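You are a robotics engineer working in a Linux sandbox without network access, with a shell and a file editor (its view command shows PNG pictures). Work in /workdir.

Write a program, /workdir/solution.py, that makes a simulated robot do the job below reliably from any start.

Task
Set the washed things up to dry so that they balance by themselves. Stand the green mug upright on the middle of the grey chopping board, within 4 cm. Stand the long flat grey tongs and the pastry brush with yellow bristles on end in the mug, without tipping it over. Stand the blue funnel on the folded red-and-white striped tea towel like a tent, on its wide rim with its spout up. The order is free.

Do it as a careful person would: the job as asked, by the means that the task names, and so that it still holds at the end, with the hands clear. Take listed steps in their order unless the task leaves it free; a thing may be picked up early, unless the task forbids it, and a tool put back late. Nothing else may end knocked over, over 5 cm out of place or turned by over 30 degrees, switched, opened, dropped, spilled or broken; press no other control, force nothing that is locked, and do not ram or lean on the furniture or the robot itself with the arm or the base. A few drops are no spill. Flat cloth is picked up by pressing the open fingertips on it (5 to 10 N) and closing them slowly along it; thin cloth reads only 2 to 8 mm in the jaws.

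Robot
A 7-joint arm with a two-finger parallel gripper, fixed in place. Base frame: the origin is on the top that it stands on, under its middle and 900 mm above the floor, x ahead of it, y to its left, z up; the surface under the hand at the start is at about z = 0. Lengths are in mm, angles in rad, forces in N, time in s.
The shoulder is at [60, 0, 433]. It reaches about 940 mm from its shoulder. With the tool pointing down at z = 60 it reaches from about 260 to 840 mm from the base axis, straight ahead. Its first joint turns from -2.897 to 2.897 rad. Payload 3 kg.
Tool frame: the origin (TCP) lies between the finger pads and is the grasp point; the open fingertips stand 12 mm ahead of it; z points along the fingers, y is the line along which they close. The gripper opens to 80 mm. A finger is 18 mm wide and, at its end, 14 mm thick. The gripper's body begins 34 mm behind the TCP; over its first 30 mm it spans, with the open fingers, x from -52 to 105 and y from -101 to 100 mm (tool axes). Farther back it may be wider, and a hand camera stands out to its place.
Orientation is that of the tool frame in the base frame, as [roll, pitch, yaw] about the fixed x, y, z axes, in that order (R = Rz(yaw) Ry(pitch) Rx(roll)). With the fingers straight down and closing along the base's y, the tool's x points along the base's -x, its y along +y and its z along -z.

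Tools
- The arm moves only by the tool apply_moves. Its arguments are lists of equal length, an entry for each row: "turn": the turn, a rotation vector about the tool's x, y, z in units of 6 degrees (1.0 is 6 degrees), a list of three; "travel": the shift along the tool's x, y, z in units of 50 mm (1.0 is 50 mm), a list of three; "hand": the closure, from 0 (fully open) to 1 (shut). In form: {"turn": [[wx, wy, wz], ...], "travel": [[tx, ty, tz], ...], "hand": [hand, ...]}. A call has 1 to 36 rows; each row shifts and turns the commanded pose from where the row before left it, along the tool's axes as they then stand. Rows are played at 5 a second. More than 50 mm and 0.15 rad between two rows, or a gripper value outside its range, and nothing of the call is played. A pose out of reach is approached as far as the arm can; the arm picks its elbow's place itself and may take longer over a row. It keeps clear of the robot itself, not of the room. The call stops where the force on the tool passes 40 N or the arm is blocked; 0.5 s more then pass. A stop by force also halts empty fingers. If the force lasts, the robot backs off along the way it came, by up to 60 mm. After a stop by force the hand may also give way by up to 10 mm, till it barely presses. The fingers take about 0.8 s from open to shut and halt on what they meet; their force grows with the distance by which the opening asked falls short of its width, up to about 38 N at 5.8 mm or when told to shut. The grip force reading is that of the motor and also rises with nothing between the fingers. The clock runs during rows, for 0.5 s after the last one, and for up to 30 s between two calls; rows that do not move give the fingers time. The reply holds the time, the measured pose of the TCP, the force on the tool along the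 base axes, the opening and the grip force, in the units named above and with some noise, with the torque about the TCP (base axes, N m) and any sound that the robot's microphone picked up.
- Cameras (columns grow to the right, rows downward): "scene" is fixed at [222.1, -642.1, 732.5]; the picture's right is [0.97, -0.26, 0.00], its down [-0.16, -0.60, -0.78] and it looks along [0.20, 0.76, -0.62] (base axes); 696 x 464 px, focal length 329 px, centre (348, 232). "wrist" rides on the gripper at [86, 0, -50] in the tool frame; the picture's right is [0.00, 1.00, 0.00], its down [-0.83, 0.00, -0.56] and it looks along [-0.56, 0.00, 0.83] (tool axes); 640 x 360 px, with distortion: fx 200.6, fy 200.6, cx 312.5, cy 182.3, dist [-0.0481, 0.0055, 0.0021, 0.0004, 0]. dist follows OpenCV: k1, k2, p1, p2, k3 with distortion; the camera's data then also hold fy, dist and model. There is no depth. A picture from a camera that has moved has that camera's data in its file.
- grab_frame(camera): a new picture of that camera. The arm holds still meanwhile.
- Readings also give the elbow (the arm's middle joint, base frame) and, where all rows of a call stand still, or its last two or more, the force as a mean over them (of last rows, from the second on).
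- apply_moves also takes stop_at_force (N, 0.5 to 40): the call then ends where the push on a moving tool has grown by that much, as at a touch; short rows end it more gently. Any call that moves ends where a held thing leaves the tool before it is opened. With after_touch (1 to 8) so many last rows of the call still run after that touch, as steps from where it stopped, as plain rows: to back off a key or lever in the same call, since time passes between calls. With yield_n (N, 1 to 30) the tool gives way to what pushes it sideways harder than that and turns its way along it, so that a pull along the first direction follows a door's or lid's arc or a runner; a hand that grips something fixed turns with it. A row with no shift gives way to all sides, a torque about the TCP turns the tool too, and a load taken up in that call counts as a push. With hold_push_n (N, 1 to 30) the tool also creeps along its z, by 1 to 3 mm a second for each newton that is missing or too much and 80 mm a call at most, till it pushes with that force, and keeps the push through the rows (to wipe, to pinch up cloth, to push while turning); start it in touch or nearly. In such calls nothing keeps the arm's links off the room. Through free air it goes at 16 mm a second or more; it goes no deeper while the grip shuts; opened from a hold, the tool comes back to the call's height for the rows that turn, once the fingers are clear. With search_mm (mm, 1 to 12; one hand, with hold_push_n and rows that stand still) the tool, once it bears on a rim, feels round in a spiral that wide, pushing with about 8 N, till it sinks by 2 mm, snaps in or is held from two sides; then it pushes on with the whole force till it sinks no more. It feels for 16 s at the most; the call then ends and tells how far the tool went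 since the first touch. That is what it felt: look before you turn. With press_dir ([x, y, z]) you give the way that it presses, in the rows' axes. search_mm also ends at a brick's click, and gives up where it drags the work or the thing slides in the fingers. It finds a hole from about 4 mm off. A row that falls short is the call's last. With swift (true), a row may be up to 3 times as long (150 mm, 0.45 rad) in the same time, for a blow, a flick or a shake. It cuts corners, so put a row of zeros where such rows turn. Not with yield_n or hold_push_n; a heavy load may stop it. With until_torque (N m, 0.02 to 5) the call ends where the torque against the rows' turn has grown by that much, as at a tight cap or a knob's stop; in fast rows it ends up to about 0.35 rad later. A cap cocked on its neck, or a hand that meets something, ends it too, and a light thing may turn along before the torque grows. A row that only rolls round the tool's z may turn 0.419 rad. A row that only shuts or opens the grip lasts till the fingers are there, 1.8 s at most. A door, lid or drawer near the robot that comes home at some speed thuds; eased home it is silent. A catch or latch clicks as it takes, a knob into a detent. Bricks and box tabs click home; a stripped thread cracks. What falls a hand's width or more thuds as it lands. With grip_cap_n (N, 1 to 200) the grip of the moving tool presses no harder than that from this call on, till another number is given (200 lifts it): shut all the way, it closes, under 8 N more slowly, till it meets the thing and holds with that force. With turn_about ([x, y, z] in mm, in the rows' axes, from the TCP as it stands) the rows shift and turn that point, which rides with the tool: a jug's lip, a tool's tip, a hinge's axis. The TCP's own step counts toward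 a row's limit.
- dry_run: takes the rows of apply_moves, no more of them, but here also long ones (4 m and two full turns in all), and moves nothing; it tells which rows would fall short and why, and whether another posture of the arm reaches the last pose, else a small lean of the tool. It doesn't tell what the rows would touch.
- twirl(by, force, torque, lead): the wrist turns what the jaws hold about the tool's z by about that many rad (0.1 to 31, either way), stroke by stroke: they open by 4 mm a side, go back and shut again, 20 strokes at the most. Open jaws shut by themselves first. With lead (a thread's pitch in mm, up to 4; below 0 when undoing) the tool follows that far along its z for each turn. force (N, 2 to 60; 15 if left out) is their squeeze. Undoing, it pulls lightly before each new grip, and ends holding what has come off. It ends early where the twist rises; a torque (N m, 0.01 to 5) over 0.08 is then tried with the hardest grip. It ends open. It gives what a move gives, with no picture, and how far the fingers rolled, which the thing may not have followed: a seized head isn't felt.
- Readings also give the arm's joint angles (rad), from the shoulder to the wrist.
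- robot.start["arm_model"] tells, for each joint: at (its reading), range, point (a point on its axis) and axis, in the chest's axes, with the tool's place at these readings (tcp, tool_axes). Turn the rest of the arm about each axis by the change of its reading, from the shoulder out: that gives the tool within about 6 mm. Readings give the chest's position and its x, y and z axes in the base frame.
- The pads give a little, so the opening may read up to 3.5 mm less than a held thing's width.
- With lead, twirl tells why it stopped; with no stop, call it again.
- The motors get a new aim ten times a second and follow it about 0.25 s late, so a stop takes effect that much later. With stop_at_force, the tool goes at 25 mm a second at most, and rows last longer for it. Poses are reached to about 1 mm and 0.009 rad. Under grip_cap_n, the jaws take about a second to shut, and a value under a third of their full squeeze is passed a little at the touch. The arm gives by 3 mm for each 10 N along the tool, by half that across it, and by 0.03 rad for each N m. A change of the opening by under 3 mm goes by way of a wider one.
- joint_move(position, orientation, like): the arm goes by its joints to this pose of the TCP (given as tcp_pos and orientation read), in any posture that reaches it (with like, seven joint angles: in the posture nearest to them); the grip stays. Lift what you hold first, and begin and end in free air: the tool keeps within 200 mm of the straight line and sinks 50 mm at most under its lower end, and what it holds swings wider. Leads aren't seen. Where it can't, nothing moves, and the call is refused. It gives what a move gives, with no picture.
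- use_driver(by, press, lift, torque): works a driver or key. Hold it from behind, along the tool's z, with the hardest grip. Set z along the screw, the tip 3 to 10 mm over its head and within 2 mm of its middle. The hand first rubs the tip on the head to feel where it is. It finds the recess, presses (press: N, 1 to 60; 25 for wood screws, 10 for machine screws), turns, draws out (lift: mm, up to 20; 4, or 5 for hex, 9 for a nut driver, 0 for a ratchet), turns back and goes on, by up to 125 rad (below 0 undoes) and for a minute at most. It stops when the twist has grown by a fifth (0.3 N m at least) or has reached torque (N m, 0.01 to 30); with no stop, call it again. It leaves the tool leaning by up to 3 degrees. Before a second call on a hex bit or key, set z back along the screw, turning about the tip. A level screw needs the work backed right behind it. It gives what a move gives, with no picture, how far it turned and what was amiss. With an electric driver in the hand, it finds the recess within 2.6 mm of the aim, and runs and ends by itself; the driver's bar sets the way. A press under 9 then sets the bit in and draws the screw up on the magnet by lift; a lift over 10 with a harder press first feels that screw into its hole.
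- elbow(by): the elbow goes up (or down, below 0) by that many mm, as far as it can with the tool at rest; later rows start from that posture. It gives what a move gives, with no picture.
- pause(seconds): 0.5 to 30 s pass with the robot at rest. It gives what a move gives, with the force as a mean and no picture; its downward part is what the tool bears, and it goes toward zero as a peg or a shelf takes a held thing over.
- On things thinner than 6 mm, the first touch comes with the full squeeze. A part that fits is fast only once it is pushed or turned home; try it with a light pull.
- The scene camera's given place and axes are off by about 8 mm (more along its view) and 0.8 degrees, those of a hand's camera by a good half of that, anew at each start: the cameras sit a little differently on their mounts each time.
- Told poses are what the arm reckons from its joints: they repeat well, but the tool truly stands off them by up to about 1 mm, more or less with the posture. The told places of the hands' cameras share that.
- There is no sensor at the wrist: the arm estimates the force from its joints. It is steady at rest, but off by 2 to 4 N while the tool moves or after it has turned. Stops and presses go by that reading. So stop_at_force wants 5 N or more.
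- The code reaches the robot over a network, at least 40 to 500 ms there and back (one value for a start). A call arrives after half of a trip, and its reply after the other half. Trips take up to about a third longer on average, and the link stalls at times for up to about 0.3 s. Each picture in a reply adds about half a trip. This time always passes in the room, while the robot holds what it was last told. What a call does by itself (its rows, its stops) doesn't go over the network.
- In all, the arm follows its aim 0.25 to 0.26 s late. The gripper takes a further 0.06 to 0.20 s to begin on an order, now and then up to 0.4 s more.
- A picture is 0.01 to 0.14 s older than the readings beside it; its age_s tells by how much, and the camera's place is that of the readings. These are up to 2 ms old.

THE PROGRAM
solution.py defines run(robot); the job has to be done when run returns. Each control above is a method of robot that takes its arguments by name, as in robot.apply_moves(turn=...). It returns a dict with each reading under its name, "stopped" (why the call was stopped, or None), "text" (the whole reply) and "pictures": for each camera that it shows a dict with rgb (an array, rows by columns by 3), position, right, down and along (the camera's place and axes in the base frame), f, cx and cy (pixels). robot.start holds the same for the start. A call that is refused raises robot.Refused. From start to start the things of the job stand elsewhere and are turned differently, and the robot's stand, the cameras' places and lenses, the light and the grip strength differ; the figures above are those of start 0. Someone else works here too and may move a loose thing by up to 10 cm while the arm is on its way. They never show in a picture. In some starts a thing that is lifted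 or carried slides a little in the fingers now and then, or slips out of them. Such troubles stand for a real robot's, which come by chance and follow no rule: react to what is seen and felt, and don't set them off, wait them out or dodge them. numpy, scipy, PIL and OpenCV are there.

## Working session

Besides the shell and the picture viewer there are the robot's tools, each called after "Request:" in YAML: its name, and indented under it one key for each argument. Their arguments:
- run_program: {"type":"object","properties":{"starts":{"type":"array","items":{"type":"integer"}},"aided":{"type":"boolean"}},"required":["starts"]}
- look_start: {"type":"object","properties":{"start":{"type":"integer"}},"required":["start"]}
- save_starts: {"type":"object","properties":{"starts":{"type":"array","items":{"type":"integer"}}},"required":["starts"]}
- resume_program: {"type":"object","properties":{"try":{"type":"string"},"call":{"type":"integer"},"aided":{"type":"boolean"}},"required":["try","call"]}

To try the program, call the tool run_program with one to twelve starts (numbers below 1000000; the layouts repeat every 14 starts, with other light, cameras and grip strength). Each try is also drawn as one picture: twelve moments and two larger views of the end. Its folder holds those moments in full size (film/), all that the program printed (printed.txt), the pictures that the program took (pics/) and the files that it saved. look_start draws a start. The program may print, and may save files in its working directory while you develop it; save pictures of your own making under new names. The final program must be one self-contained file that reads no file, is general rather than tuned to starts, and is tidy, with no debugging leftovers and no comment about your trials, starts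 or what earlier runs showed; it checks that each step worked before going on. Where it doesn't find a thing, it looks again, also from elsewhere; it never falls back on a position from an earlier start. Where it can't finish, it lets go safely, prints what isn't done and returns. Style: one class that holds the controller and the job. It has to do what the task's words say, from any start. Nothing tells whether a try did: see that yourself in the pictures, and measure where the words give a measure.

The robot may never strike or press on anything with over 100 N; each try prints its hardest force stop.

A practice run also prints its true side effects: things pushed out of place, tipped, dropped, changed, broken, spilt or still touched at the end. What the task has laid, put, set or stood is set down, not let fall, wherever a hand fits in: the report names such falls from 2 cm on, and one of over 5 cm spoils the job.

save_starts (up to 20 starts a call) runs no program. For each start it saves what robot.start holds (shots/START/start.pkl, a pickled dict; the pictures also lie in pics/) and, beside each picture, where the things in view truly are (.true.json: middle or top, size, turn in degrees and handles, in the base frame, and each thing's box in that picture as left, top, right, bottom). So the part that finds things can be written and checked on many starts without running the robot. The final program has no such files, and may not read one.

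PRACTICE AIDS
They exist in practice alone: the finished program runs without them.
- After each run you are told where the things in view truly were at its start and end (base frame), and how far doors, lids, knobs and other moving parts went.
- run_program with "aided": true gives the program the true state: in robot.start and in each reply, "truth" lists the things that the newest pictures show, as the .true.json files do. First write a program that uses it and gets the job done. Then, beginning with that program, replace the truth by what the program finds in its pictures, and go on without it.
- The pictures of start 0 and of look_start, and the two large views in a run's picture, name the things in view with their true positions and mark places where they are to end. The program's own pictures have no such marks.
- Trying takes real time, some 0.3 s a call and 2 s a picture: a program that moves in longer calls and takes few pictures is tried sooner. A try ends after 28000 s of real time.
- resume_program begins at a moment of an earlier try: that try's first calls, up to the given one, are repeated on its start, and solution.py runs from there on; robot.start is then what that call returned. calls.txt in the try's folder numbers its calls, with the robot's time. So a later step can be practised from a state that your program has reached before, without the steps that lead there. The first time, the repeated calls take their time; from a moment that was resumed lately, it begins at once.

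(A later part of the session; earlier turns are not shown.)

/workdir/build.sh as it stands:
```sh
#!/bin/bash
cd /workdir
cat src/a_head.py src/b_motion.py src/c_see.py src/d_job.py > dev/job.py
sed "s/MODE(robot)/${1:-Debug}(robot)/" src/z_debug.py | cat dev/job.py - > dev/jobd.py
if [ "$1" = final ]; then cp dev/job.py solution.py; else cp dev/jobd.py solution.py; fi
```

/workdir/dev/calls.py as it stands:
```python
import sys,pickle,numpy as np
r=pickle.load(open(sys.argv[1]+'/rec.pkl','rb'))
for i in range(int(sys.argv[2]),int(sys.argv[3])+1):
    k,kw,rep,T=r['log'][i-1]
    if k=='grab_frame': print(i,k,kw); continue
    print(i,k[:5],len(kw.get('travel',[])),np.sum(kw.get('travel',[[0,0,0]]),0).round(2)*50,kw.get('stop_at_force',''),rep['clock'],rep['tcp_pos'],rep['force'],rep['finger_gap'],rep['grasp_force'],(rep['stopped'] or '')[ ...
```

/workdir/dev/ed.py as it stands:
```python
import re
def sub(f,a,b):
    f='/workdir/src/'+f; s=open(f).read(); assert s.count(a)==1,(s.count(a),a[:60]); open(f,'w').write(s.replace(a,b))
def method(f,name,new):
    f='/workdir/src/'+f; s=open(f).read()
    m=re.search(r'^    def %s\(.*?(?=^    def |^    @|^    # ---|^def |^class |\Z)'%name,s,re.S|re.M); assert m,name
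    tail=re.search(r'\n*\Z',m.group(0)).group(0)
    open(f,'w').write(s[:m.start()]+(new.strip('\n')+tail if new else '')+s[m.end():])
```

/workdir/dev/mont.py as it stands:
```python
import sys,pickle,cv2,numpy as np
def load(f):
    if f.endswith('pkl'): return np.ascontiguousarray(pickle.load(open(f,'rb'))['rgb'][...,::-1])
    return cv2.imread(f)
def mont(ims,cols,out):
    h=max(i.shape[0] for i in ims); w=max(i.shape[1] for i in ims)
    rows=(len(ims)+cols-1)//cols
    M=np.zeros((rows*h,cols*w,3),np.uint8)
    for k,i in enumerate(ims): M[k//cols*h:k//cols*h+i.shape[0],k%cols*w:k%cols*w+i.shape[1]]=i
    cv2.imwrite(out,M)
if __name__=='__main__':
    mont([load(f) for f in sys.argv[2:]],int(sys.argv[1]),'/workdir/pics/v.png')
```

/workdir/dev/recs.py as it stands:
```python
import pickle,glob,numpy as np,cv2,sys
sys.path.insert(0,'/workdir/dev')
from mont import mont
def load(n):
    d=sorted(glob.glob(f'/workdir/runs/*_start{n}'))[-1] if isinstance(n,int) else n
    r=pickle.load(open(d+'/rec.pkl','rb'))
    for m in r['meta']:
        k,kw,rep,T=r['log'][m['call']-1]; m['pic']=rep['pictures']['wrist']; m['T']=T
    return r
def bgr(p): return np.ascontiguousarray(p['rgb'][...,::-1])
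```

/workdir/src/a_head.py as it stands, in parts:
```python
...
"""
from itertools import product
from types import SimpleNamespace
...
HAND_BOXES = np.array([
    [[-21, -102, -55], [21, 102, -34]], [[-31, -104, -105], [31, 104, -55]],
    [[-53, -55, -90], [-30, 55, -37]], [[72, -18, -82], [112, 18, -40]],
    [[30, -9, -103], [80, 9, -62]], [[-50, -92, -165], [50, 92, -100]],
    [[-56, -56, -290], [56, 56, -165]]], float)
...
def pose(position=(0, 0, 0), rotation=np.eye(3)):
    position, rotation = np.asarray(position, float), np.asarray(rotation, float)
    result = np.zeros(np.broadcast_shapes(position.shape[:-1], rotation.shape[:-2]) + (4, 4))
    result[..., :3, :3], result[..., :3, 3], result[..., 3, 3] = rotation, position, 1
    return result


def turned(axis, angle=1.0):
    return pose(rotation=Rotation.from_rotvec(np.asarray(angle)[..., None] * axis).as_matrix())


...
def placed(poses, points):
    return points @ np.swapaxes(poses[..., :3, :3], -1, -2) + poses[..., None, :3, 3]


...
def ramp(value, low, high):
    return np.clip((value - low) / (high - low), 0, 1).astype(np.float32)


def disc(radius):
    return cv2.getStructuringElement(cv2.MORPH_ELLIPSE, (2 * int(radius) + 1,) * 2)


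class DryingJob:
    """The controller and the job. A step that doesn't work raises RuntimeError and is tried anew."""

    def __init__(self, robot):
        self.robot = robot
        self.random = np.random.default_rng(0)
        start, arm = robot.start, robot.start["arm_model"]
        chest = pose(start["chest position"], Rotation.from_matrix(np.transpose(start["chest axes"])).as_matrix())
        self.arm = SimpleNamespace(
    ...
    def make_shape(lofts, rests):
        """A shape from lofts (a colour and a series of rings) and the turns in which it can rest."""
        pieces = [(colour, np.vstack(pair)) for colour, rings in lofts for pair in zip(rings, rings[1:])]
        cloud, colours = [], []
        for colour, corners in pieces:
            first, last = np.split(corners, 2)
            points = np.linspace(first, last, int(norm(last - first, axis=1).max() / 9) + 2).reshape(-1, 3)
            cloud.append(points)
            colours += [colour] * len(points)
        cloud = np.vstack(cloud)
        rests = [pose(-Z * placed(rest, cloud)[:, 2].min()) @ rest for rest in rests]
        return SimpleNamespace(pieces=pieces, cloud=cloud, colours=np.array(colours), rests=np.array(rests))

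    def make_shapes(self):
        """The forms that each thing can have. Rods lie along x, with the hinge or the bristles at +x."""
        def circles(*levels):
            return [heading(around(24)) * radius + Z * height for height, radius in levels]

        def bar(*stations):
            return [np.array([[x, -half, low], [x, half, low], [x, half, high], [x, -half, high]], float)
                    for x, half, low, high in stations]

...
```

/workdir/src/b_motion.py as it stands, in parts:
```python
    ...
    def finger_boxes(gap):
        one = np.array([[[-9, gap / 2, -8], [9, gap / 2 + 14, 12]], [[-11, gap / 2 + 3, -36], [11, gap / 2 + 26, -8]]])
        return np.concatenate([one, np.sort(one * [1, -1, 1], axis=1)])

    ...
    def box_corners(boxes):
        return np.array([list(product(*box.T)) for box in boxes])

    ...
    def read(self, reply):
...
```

```bash
cd /workdir; head -32 runs/008_start7/log.txt | cut -c1-170;  python dev/calls.py runs/008_start7 20 27; python -c "
import sys; sys.path.insert(0,'dev')
from recs import *
ims=[]
for n in (33,38,7,27,16,31):
    r=load(n); ims+=[cv2.resize(bgr(r['meta'][i]['pic']),None,fx=.6,fy=.6,interpolation=cv2.INTER_AREA) for i in (1,3,-2,-1)]
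mont(ims,4,'pics/v.png')"
```

```text
[11 18s] plan funnel cost 1.5 at [ 0.  0. 98.] tilt 0.50 -> 0.50 wrist -0.1 -> -0.2 axis [-0.02  1.    0.  ] cpu 0.3
[18 32s]   held funnel gap 15.2 model [314. -68.  93.] 91 0 true [314, -69, 75] 96 1 [12, 138]
[19 32s] plan funnel cost 0.1 at [-0. -0. 98.] tilt 0.50 -> 0.50 wrist -0.1 -> -0.2 axis [-0.02  1.    0.  ] cpu 0.0
[21 35s]   held funnel gap 14.8 model [ 549. -171.  107.] 91 0 true [549, -171, 86] 96 1 [22, 151]
[25 39s] plan funnel cost 0.1 at [-0. -0. 98.] tilt 0.50 -> 0.50 wrist -0.2 -> 0.2 axis [0.36 0.93 0.  ] cpu 0.0
[27 41s]   held funnel gap 14.8 model [ 554. -171.  106.] 69 0 true [553, -171, 85] 73 1 [22, 149]
[31 45s] plan funnel cost 0.1 at [-0. -0. 98.] tilt 0.50 -> 0.50 wrist 0.2 -> 0.6 axis [0.69 0.72 0.  ] cpu 0.0
[33 47s]   held funnel gap 14.8 model [ 557. -173.  107.] 46 0 true [556, -173, 86] 51 1 [23, 149]
[37 51s] plan funnel cost 0.2 at [-0. -0. 98.] tilt 0.50 -> 0.50 wrist 0.6 -> 1.0 axis [0.91 0.4  0.  ] cpu 0.0
[39 53s]   held funnel gap 14.8 model [ 559. -176.  107.] 24 0 true [559, -176, 86] 29 0 [23, 149]
[43 57s] plan funnel cost 0.2 at [-0. -0. 98.] tilt 0.51 -> 0.50 wrist 1.0 -> 1.4 axis [1.   0.02 0.  ] cpu 0.0
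[45 59s]   held funnel gap 14.8 model [ 560. -180.  107.] 1 0 true [560, -179, 86] 6 0 [23, 148]
[49 63s] TROUBLE RuntimeError("the funnel couldn't be set down in its place") [ 550. -180.  143.] gap 14.8 q [-0.24  0.55 -0.22  2.13  0.85  0.84  0.6 ]
[50 63s]   held funnel gap 14.8 model [ 560. -180.  107.] 1 0 true [559, -180, 86] 6 0 [23, 149]
[51 63s] plan funnel cost 1.1 at [-0. -0. 98.] tilt 0.50 -> 0.50 wrist 1.4 -> 0.0 axis [0.23 0.97 0.  ] cpu 0.0
[53 67s]   held funnel gap 14.8 model [ 375. -123.   90.] 77 0 true [374, -123, 69] 82 0 [6, 132]
[57 72s] plan funnel cost 1.2 at [-0. -0. 98.] tilt 0.49 -> 0.49 wrist 0.0 -> 0.0 axis [-0.54  0.84 -0.  ] cpu 0.0
[59 76s]   held funnel gap 14.8 model [367. 140.  90.] 122 1 true [367, 140, 69] 127 1 [6, 132]
[63 80s] plan funnel cost 0.4 at [-0. -0. 98.] tilt 0.50 -> 0.50 wrist 0.0 -> 0.0 axis [-0.7   0.72 -0.  ] cpu 0.0
[65 82s]   held funnel gap 14.8 model [367. 223.  90.] 134 1 true [366, 222, 69] 139 0 [6, 132]
[69 86s] plan funnel cost 0.4 at [-0. -0. 98.] tilt 0.50 -> 0.50 wrist 0.0 -> 0.6 axis [-0.19  0.98  0.  ] cpu 0.0
[71 89s]   held funnel gap 14.8 model [372. 225.  91.] 101 0 true [372, 224, 70] 106 0 [7, 133]
[75 93s] plan funnel cost 0.4 at [-0. -0. 98.] tilt 0.51 -> 0.51 wrist 0.6 -> 0.6 axis [-0.19  0.98 -0.  ] cpu 0.0
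[77 95s]   held funnel gap 14.4 model [439. 270.  90.] 101 0 true [438, 269, 64] 106 0 [1, 127]
[82 100s] release funnel lowest 26.3 q [0.35 0.55 0.17 2.17 0.19 0.89 0.34]
[90 110s]   seen funnel [439. 258.   0.] [-0.28  0.96  0.  ] q 0.00  true [436, 268, 63] 106 0 [0, 125]
[90 110s] plan funnel cost 0.2 at [ 0.  0. 98.] tilt 0.25 -> 0.25 wrist 0.1 -> -0.0 axis [0.48 0.87 0.  ] cpu 0.3
[97 120s]   held funnel gap 16.3 model [435. 269.  92.] 106 0 true [436, 269, 88] 102 0 [25, 151]
[98 120s] plan funnel cost 0.1 at [ 0. -1. 98.] tilt 0.25 -> 0.25 wrist 0.2 -> 0.4 axis [0.79 0.62 0.  ] cpu 0.0
[100 126s]   held funnel gap 15.9 model [ 558. -174.  107.] 38 0 true [559, -176, 100] 34 0 [37, 163]
[103 129s] release funnel lowest 23.2 q [-0.22  0.59 -0.14  2.1   0.26  0.71  0.16]
[111 139s]   seen funnel [ 551. -181.   16.] [0.83 0.56 0.  ] q 0.00 done true [559, -175, 79] 34 0 [17, 142]
20 apply 11 [-210.5  -65.5 -131. ]  35.1 [549.0, -180.7, 142.8] [0.9, 1.1, -1.8] 14.8 40.7  [] 
21 grab_frame {'camera': 'wrist'}
22 grab_frame {'camera': 'scene'}
23 apply 2 [-1.   1.   0.5]  36.7 [550.7, -179.9, 142.0] [-1.0, 1.6, -1.3] 14.8 40.8  [] 
24 apply 12 [-19.5  -0.   37. ] 6 38.2 [551.6, -180.1, 135.6] [1.3, -0.4, 0.0] 14.8 41.0 in row 4: the force on the tool changed by [] 
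25 apply 2 [ 4.5 -0.  -5. ]  39.3 [549.6, -179.9, 142.6] [1.0, -0.4, -1.2] 14.8 40.9  [] 
26 apply 5 [-0.5  0.   0.5]  41.0 [549.9, -179.8, 141.9] [0.3, -0.5, -0.8] 14.8 41.0  [] 
27 grab_frame {'camera': 'wrist'}
```

View /workdir/pics/v.png

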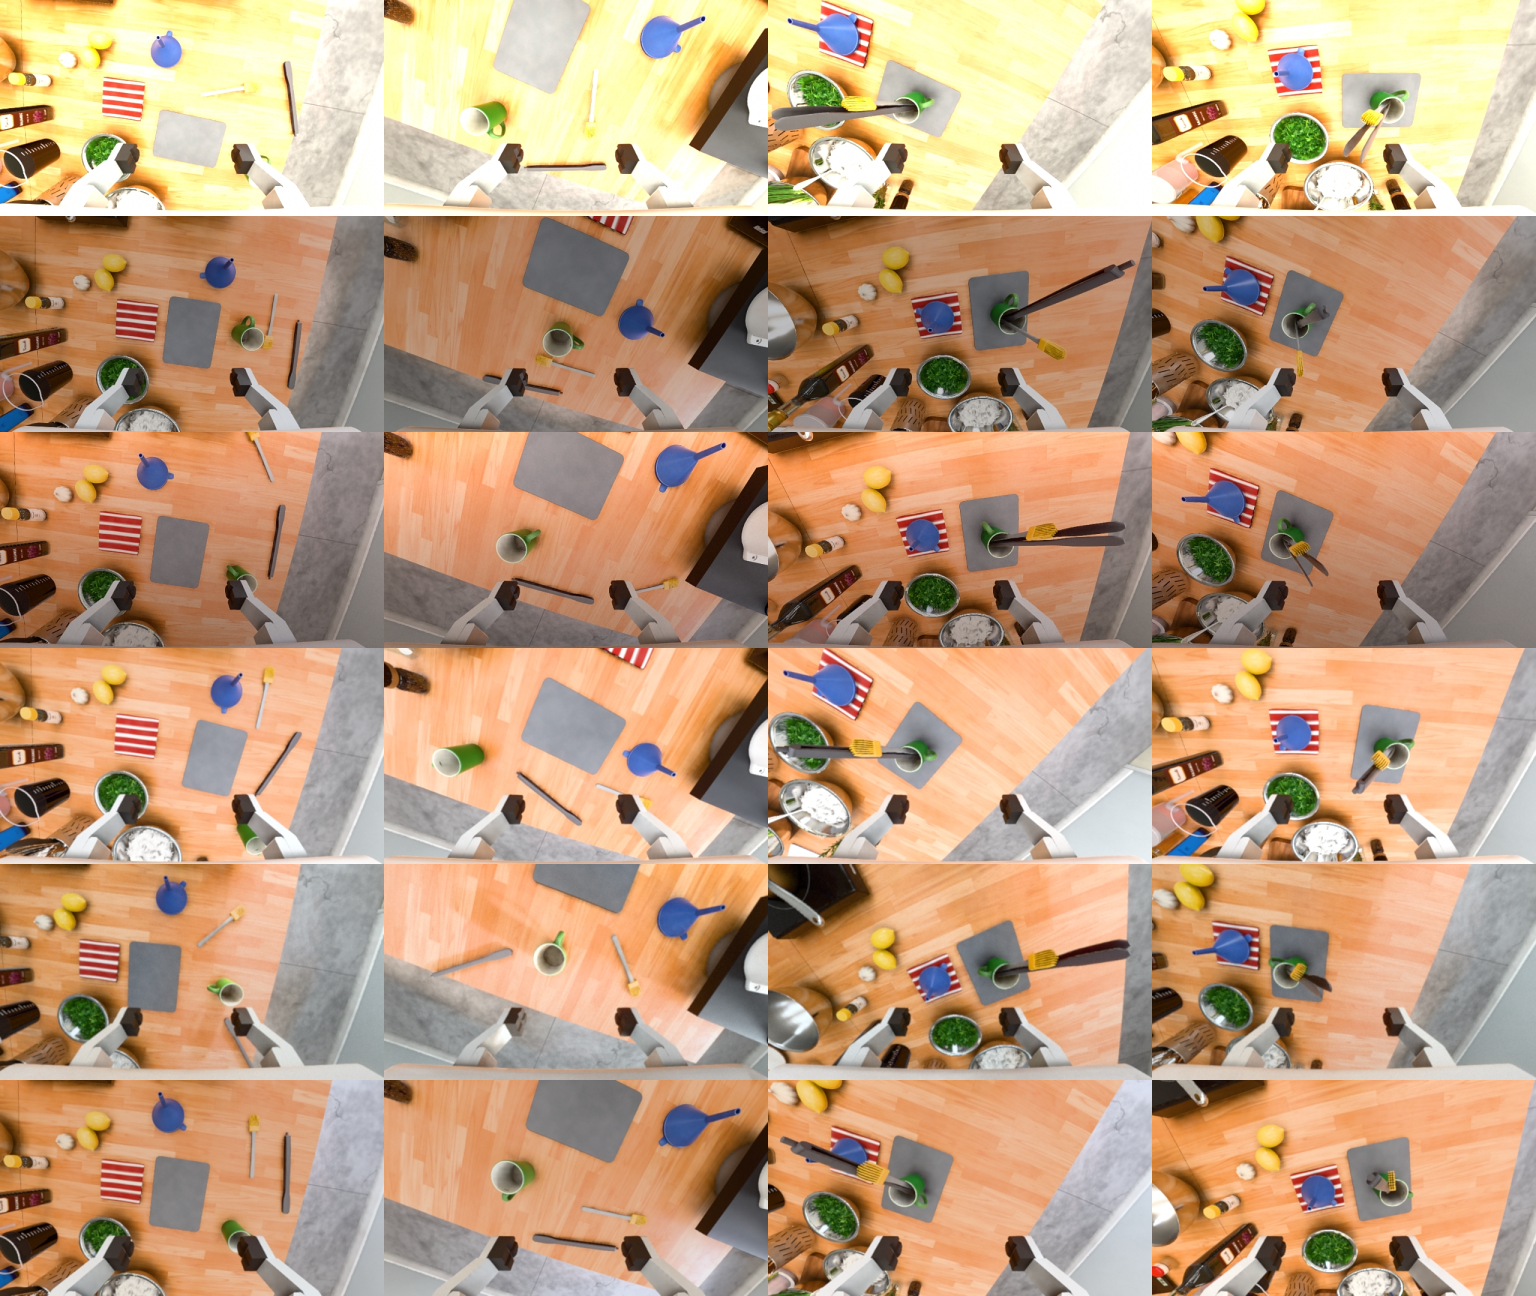

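```bash
cd /workdir && python -c "
import sys; sys.path.insert(0,'dev')
from recs import *
r=load(33); M=r['meta']
ims=[bgr(r['start']['pictures']['scene'])[60:420,56:],bgr(M[2]['pic']),bgr(M[-5]['pic']),bgr(M[-4]['pic'])]
mont(ims,2,'pics/v.png')
print(M[-5]['pic']['rgb'][150,290:340:3].T)
"; grep -h held runs/008_start33/log.txt runs/008_start7/log.txt| tail -32 | grep -v funnel | cut -c1-130; grep -h -A1 "TROUBLE.*left" runs/*/log.txt | cut -c1-130 | grep TROUBLE
```

```text
[[253 255 255 255 253 251 255 255 254 243 254 255 255 255 255 255 255]
 [252 255 255 244 225 229 255 255 254 201 181 211 223 230 238 240 239]
 [157 165 161 146 129 182 255 255 252 163  96 114 122 129 139 141 143]]
[39 61s]   held mug gap 4.5 model [726. 368.  77.] 148 0 true [725, 368, 77] 146 2 [27, 126]
[42 64s]   held mug gap 4.5 model [662. 113.  83.] 125 0 true [661, 113, 83] 124 1 [34, 132]
[62 93s]   held tongs gap 16.5 model [452. 472.  37.] 23 0 true [452, 472, 37] 23 5 [28, 46]
[64 97s] apply_moves stopped in row 11: the held thing left the tool; the commanded pose is now the measured one
[101 152s]   held tongs gap 16.5 model [545. 362.  44.] 31 0 true [545, 362, 44] 30 177 [29, 59]
[104 157s]   held tongs gap 16.5 model [670.  30. 266.] 90 67 true [669, 31, 265] 89 110 [120, 410]
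[124 195s]   held brush gap 14.5 model [454. 220.  35.] 109 0 true [454, 219, 35] 108 1 [28, 43]
[127 203s]   held brush gap 14.2 model [652.  81. 236.] -94 84 true [651, 80, 236] -95 84 [125, 347]
[118 150s]   held mug gap 4.4 model [637. 285.  77.] -127 0 true [638, 284, 77] -128 1 [28, 126]
[121 153s]   held mug gap 4.4 model [580.  48.  83.] -150 0 true [580, 47, 84] -151 2 [34, 133]
[141 181s]   held tongs gap 15.9 model [500. 435.  37.] 4 0 true [500, 434, 37] 4 2 [29, 46]
[144 186s]   held tongs gap 15.9 model [564. 112. 265.] -61 67 true [563, 112, 266] -60 67 [123, 408]
[164 221s]   held brush gap 12.6 model [180. 306.  35.] -144 0 true [180, 305, 35] -144 1 [28, 43]
[167 226s]   held brush gap 12.6 model [288. 353.  33.] 157 0 true [288, 352, 34] 157 1 [26, 41]
[187 257s]   held brush gap 14.1 model [287. 353.  36.] 157 0 true [287, 353, 36] 158 1 [28, 44]
[189 261s] apply_moves stopped in row 9: the held thing left the tool; the commanded pose is now the measured one
[202 282s]   held brush gap 14.1 model [373. 313.  35.] 153 0 true [373, 312, 35] 153 1 [28, 43]
[205 290s]   held brush gap 13.7 model [563.  75. 234.] 119 78 true [564, 72, 238] 120 76 [129, 348]
[88 131s] TROUBLE RuntimeError('the brush left the fingers') [432. 169.  46.] gap 0.0 q [ 0.12  0.72  0.32  2.23 -0.68  0.8   0.05
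[102 151s] TROUBLE RuntimeError('the brush left the fingers') [478.  62.  93.] gap 0.0 q [-0.32  0.67  0.45  2.19 -0.44  0.95 -0.6
[87 137s] TROUBLE RuntimeError('the brush left the fingers') [260. 366.  43.] gap 0.0 q [ 0.23  0.82  0.53  2.45 -0.54  0.15  1.58
[64 97s] TROUBLE RuntimeError('the tongs left the fingers') [592. 311. 140.] gap 0.0 q [ 0.98  0.72 -0.39  1.94 -0.41  0.55  0.13]
[76 114s] TROUBLE RuntimeError('the tongs left the fingers') [551. 368.  46.] gap 0.0 q [ 0.74  0.87 -0.07  1.97  0.23  0.11 -0.1 
[88 132s] TROUBLE RuntimeError('the tongs left the fingers') [551. 366.  46.] gap 0.0 q [ 0.72  0.87 -0.06  1.98  0.15  0.1   0.  
[189 261s] TROUBLE RuntimeError('the brush left the fingers') [394. 300. 136.] gap 0.0 q [-2.06 -0.4   2.85  2.48  0.27  0.37 -1.9
```

View /workdir/pics/v.png

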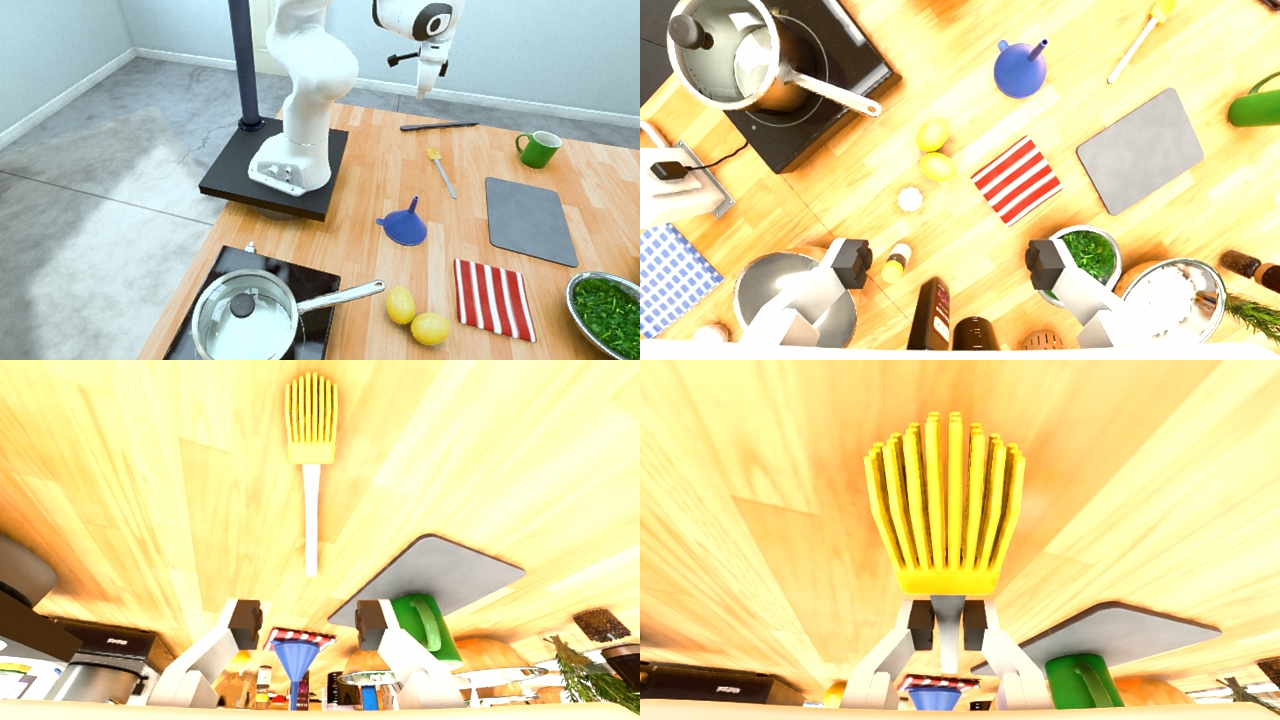

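```bash
cd /workdir && cp -r src src_aided_backup && python - <<'E'
import sys; sys.path.insert(0,'dev')
from ed import *
s=open('src/a_head.py').read()
a=s.index('        pieces = [(colour, np.vstack(pair))'); b=s.index('    def make_shapes')
s=s[:a]+'''        pieces, cores = [], {}
        for colour, rings in lofts:
            for first, last in zip(rings, rings[1:]):
                points = np.linspace(first, last, int(norm(last - first, axis=1).max() / 9) + 2)
                pieces.append((colour, points.reshape(-1, 3)))
                cores.setdefault(colour, []).extend((0.6 * points + 0.4 * points.mean(1, keepdims=True)).reshape(-1, 3))
        cloud = np.vstack([points for _, points in pieces])
        return SimpleNamespace(
            pieces=pieces, cloud=cloud, sparse=cloud[::len(cloud) // 60 | 1],
            cores={colour: np.array(points[::len(cloud) // 30 | 1]) for colour, points in cores.items()},
            rests=np.array([pose(-Z * placed(rest, cloud)[:, 2].min()) @ rest for rest in rests]))

'''+s[b:]
s=s.replace('''class DryingJob:''','''def sampled(image, pixels):
    """The image's values at a grid of pixel positions, and zero outside it."""
    return cv2.remap(image, np.asarray(pixels, np.float32), None, cv2.INTER_LINEAR)


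def closed(image, size):
    return cv2.morphologyEx(image, cv2.MORPH_CLOSE, np.ones((size, size), np.uint8))


class DryingJob:''')
open('src/a_head.py','w').write(s)
E
cat > src/c_pictures.py <<'E'
    # ------------------------------------------------------------------ pictures

    def look(self):
        """A view from the hand's camera: where it was taken, and what each pixel may show."""
        picture = self.robot.grab_frame(camera="wrist")["pictures"]["wrist"]
        lens = np.array([[picture["f"], 0, picture["cx"]], [0, picture.get("fy", picture["f"]), picture["cy"]], Z])
        rgb = cv2.undistort(picture["rgb"].astype(np.float32) / 255, lens, np.array(picture.get("dist", np.zeros(5))))
        axes = Rotation.from_matrix(np.column_stack([picture[axis] for axis in ("right", "down", "along")]))
        view = SimpleNamespace(lens=lens, camera=pose(picture["position"], axes.as_matrix()),
                               shade=np.log(rgb.mean(2) + 0.05), colours=self.classify(rgb))
        view.screens = [*placed(self.tool, self.box_corners(self.finger_boxes(self.gap))),
                        *(self.stand[part] for part in (self.stand[:, 2] < 110, self.stand[:, 2] > 110))]
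        return view

    @staticmethod
    def classify(rgb):
        """How well each pixel fits each colour, judged against the wood of the counter near it."""
        rgb = cv2.GaussianBlur(rgb, (0, 0), 0.6)
        hue, saturation, value = cv2.split(cv2.cvtColor(rgb, cv2.COLOR_RGB2HSV))
        hue, chroma = (hue + 60) % 360 - 60, saturation * value
        gold = (rgb[..., 1] - rgb[..., 2]) / (value + 0.02)
        warm = ramp(hue, 12, 17) * ramp(hue, 66, 61) * ramp(chroma, 0.08, 0.3) ** 2

        def on_wood(channel):
            total, weight = (cv2.blur(cv2.blur(layer, (91, 91)), (91, 91)) + 0.1 * layer.mean() + 1e-6
                             for layer in (warm * channel, warm))
            return total / weight

        tint, strength, light = hue - np.clip(on_wood(hue), 21, 28), chroma / on_wood(chroma), value / on_wood(value)
        blue = ramp(hue, 185, 205) * ramp(hue, 280, 260) * ramp(saturation, 0.2, 0.35) * ramp(light, 0.1, 0.2)
        green = (ramp(hue - 20 * ramp(light, 0.6, 0.9), 40, 50) * ramp(hue, 170, 150) * ramp(saturation, 0.18, 0.35))
        red = ramp(tint, -9, -15) * ramp(hue, -30, -15) * ramp(saturation, 0.35, 0.5) * ramp(light, 0.35, 0.5)
        yellow = ramp(tint, 4, 9) * ramp(hue, 70, 62) * ramp(gold / on_wood(gold), 1.05, 1.35) * (1 - green)
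        plain = (1 - blue) * (1 - green) * (1 - red) * (1 - yellow)
        grey = plain * np.maximum(ramp(strength, 0.7, 0.35), ramp(light, 0.55, 0.35))
        streak = np.max([ramp((chroma + 0.04) / (closed(chroma, 35) + 0.04), 0.65, 0.4),
                         ramp(value / closed(value, 35), 0.92, 0.75),
                         ramp(value / (0.01 - closed(-value, 15)), 1.1, 1.3)], axis=0)
        return {"blue": blue, "green": green, "yellow": yellow, "striped": closed(red, 19), "grey": grey,
                "mouth": (1 - green) * ramp(saturation, 0.45, 0.3), "streak": grey * streak,
                "slate": ramp(saturation, 0.28, 0.16) * ramp(light, 0.25, 0.4) * ramp(light, 0.99, 0.92),
                "wood": plain * (1 - grey) * ramp(hue, 10, 15) * ramp(hue, 66, 61)}

    def pixels(self, view, points):
        """Where points show in a view; those behind the camera are put far outside it."""
        matrix = view.lens @ inv(view.camera @ self.mount_error)[:3]
        scaled = points @ matrix[:, :3].T + matrix[:, 3]
        return np.where(scaled[..., 2:] > 15, scaled[..., :2] / np.maximum(scaled[..., 2:], 15), -3e4).astype(np.float32)

    @staticmethod
    def on_level(cameras, rays, heights):
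        """Where rays, given in the cameras' frames, reach these heights."""
        directions = (cameras[..., :3, :3] @ rays[..., None])[..., 0]
        return cameras[..., :3, 3] + directions * ((heights - cameras[..., 2, 3]) / directions[..., 2])[..., None]

    def silhouette(self, view, solids, grow=0):
        """The pixels that convex solids, each given by its points, cover in a view."""
        mask = np.zeros(view.shade.shape, np.uint8)
        for points in solids:
            pixels = self.pixels(view, points)
            pixels = pixels[pixels[:, 0] > -2e4]
            if len(pixels) > 2:
                cv2.fillConvexPoly(mask, cv2.convexHull(pixels).round().astype(np.int32), 1)
        return cv2.dilate(mask, disc(grow)).astype(np.float32)

    def solids(self, *names):
        return [placed(self.things[name].pose, points)
                for name in names if name in self.things for _, points in self.things[name].shape.pieces]

    def unscreened(self, view, *names, grow=5):
        """The pixels that neither the robot nor the named things cover."""
        mask = 1 - self.silhouette(view, view.screens + self.solids(*names), grow)
        return mask

    def calibrate(self, views):
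        """Find how the camera sits on its mount: the wood's grain must lie alike in all views."""
        def mounted(error):
            lens = np.eye(4)
            lens[:2, :3] += np.array([[error[6], 0, error[7]], [0, error[6], error[8]]]) / 1000
            return pose(error[:3]) @ turned(error[3:6] / 500) @ lens

        def grain(view):
            pixels = self.pixels(view, grid)
            wood = cv2.erode(sampled(view.colours["wood"] * self.unscreened(view, grow=20), pixels).round(), disc(3))
            shade = sampled(view.shade, pixels) * wood
            fine, coarse = (cv2.GaussianBlur(shade, (0, 0), size) / (cv2.GaussianBlur(wood, (0, 0), size) + 1e-6)
                            for size in (1, 5))
            detail = (fine - coarse) * wood
            detail /= np.sqrt(cv2.GaussianBlur(detail ** 2, (0, 0), 12)) + 1e-3
            return np.clip(128 + 40 * detail, 0, 255).astype(np.uint8), cv2.erode(wood, disc(9)).astype(np.uint8)

        def mismatch(error):
            spots = self.on_level(cameras @ mounted(error), rays, 0)
            return np.r_[(spots[:, 0] - spots[:, 1])[:, :2].ravel(), 0.1 * error]

        grid, error = self.counter_grid(2), np.zeros(9)
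        for levels in (2, 1, 0):
            cameras, rays = [], []
            for pair in combinations([(view.camera, *grain(view)) for view in views], 2):
                places, images, masks = map(np.array, zip(*pair))
                marks = cv2.goodFeaturesToTrack(images[0], 60, 0.05, 12, mask=masks.min(0), blockSize=15)
                if marks is None:
                    continue
                twins, found, misfit = cv2.calcOpticalFlowPyrLK(*images, marks, None, winSize=(31, 31), maxLevel=levels)
                for cells in np.hstack([marks, twins])[(found[:, 0] > 0) & (misfit[:, 0] < 22)]:
                    spots = grid[0, 0] + 2 * np.pad(cells, ((0, 0), (0, 1)))
                    cameras.append(places)
                    rays.append(placed(inv(places @ self.mount_error), spots[:, None])[:, 0])
            if len(rays) < 40:
                return False
            cameras, rays = np.array(cameras), np.array(rays)
            error = least_squares(mismatch, error, loss="cauchy", f_scale=0.5 + levels).x
            self.mount_error = mounted(error)
        return True

    @staticmethod
    def counter_grid(cell):
        xs, ys = np.meshgrid(np.arange(-100, 1100, cell), np.arange(-800, 900, cell))
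        return np.dstack([xs, ys, 0.0 * xs])

E
sed -i 's#src/b_motion.py src/c_see.py#src/b_motion.py src/c_pictures.py src/c_see.py#' build.sh; ./build.sh Debug
cat >> dev/recs.py <<'E'
import os
RUNS=sorted(d for d in glob.glob('/workdir/runs/*') if os.path.exists(d+'/rec.pkl'))
def job(r,cls=None):
    import job as J
    from types import SimpleNamespace
    j=(cls or J.DryingJob)(SimpleNamespace(start=r['start'])); return j
def view(j,m):
    j.tool=m['tool']; j.gap=m['gap']; j.robot.grab_frame=lambda camera:{'pictures':{'wrist':m['pic']}}
    v=j.look(); p=m['pic']; v.bgr=cv2.undistort(bgr(p),v.lens,np.array(p['dist'])); return v
def evid(j,v):
    c=v.colours; o=np.zeros((360,640,3),np.float32)
    for k,col in dict(wood=(20,40,70),grey=(90,90,90),streak=(160,160,160),blue=(255,0,0),green=(0,255,0),yellow=(0,255,255),striped=(0,0,255),slate=(60,30,0)).items(): o+=c[k][...,None]*np.array(col,np.float32)
    o=np.clip(o,0,255).astype(np.uint8); u=j.unscreened(v)
    cv2.drawContours(o,cv2.findContours((u<.5).astype(np.uint8),cv2.RETR_LIST,1)[0],-1,(255,0,255),1)
    return o
E
python -c "
import sys,time; sys.path.insert(0,'dev')
from recs import *
ims=[]
for n,ks in ((33,(1,-5)),(38,(3,-2)),(146,(1,16))):
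    r=load(n); j=job(r); t=time.time(); vs=[view(j,m) for m in r['meta'][:5]]; t1=time.time(); print(j.calibrate(vs),j.mount_error[:3,3],t1-t,time.time()-t1)
    for k in ks: v=view(j,r['meta'][k]); ims+=[evid(j,v)]
mont(ims,2,'pics/v.png')"
```

```text
Traceback (most recent call last):
  File "<string>", line 6, in <module>
    r=load(n); j=job(r); t=time.time(); vs=[view(j,m) for m in r['meta'][:5]]; t1=time.time(); print(j.calibrate(vs),j.mount_error[:3,3],t1-t,time.time()-t1)
                                            ~~~~^^^^^
  File "/workdir/dev/recs.py", line 19, in view
    v=j.look(); p=m['pic']; v.bgr=cv2.undistort(bgr(p),v.lens,np.array(p['dist'])); return v
                                                       ^^^^^^
AttributeError: 'dict' object has no attribute 'lens'
```

View /workdir/pics/v.png

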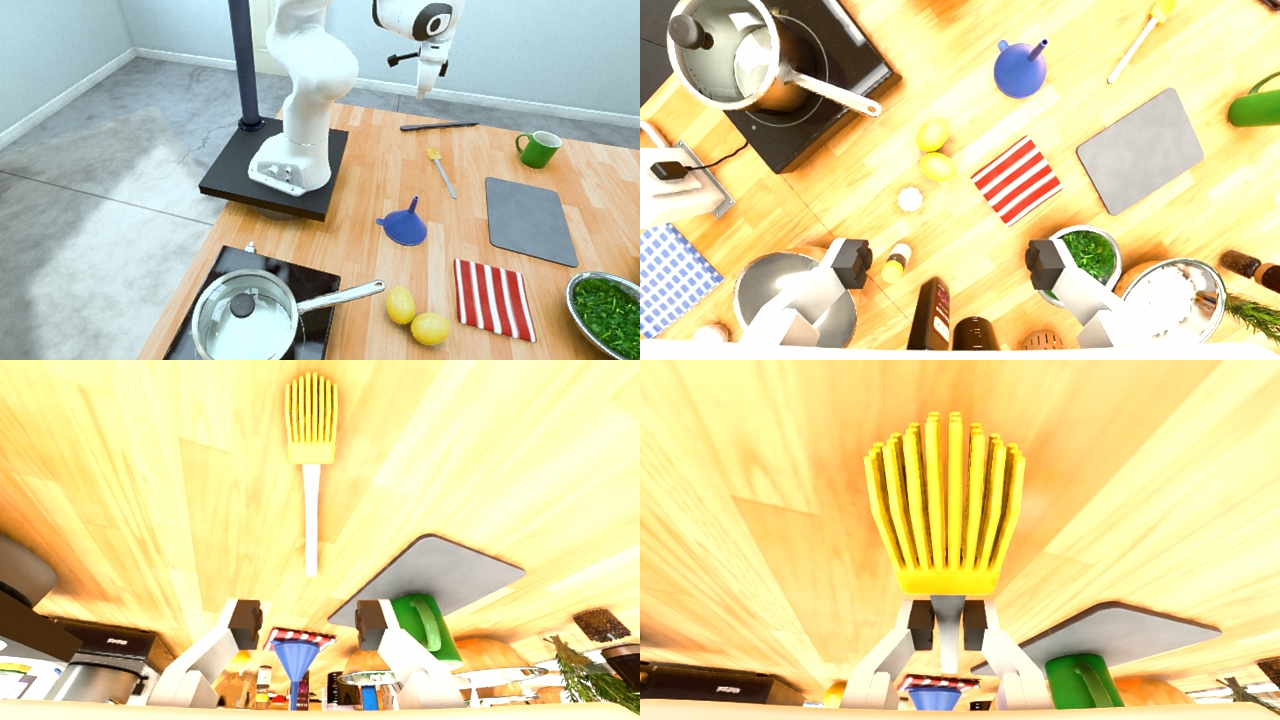

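```bash
cd /workdir && python - <<'E'
import sys; sys.path.insert(0,'dev')
from ed import *
method('c_see.py','look','')
sub('a_head.py','from itertools import product','from itertools import combinations, product')
sub('c_pictures.py','''        view.screens = [*placed(self.tool, self.box_corners(self.finger_boxes(self.gap))),
''','''        view.screens = [*placed(self.tool, self.box_corners([HAND_BOXES[0], *self.finger_boxes(self.gap)])),
''')
sub('c_pictures.py','''        mask = 1 - self.silhouette(view, view.screens + self.solids(*names), grow)
        return mask
''','''        return 1 - self.silhouette(view, view.screens + self.solids(*names), grow)
''')
E
./build.sh Debug
python -c "
import sys,time; sys.path.insert(0,'dev')
from recs import *
ims=[]
for n,ks in ((33,(1,-5)),(38,(3,-2)),(146,(1,16))):
    r=load(n); j=job(r); t=time.time(); vs=[view(j,m) for m in r['meta'][:5]]; t1=time.time(); print(j.calibrate(vs),j.mount_error[:3,3],t1-t,time.time()-t1)
    for k in ks: v=view(j,r['meta'][k]); ims+=[evid(j,v)]
mont(ims,2,'pics/v.png')"
```

```text
True [ 1.43875239 -0.77230444  0.03911882] 0.1724693775177002 1.0673513412475586
True [ 1.8196969  -5.61562276 -7.30184233] 0.17121005058288574 1.1050474643707275
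True [-0.65975855 -3.22370718  0.31779944] 0.137312650680542 1.0339009761810303
```

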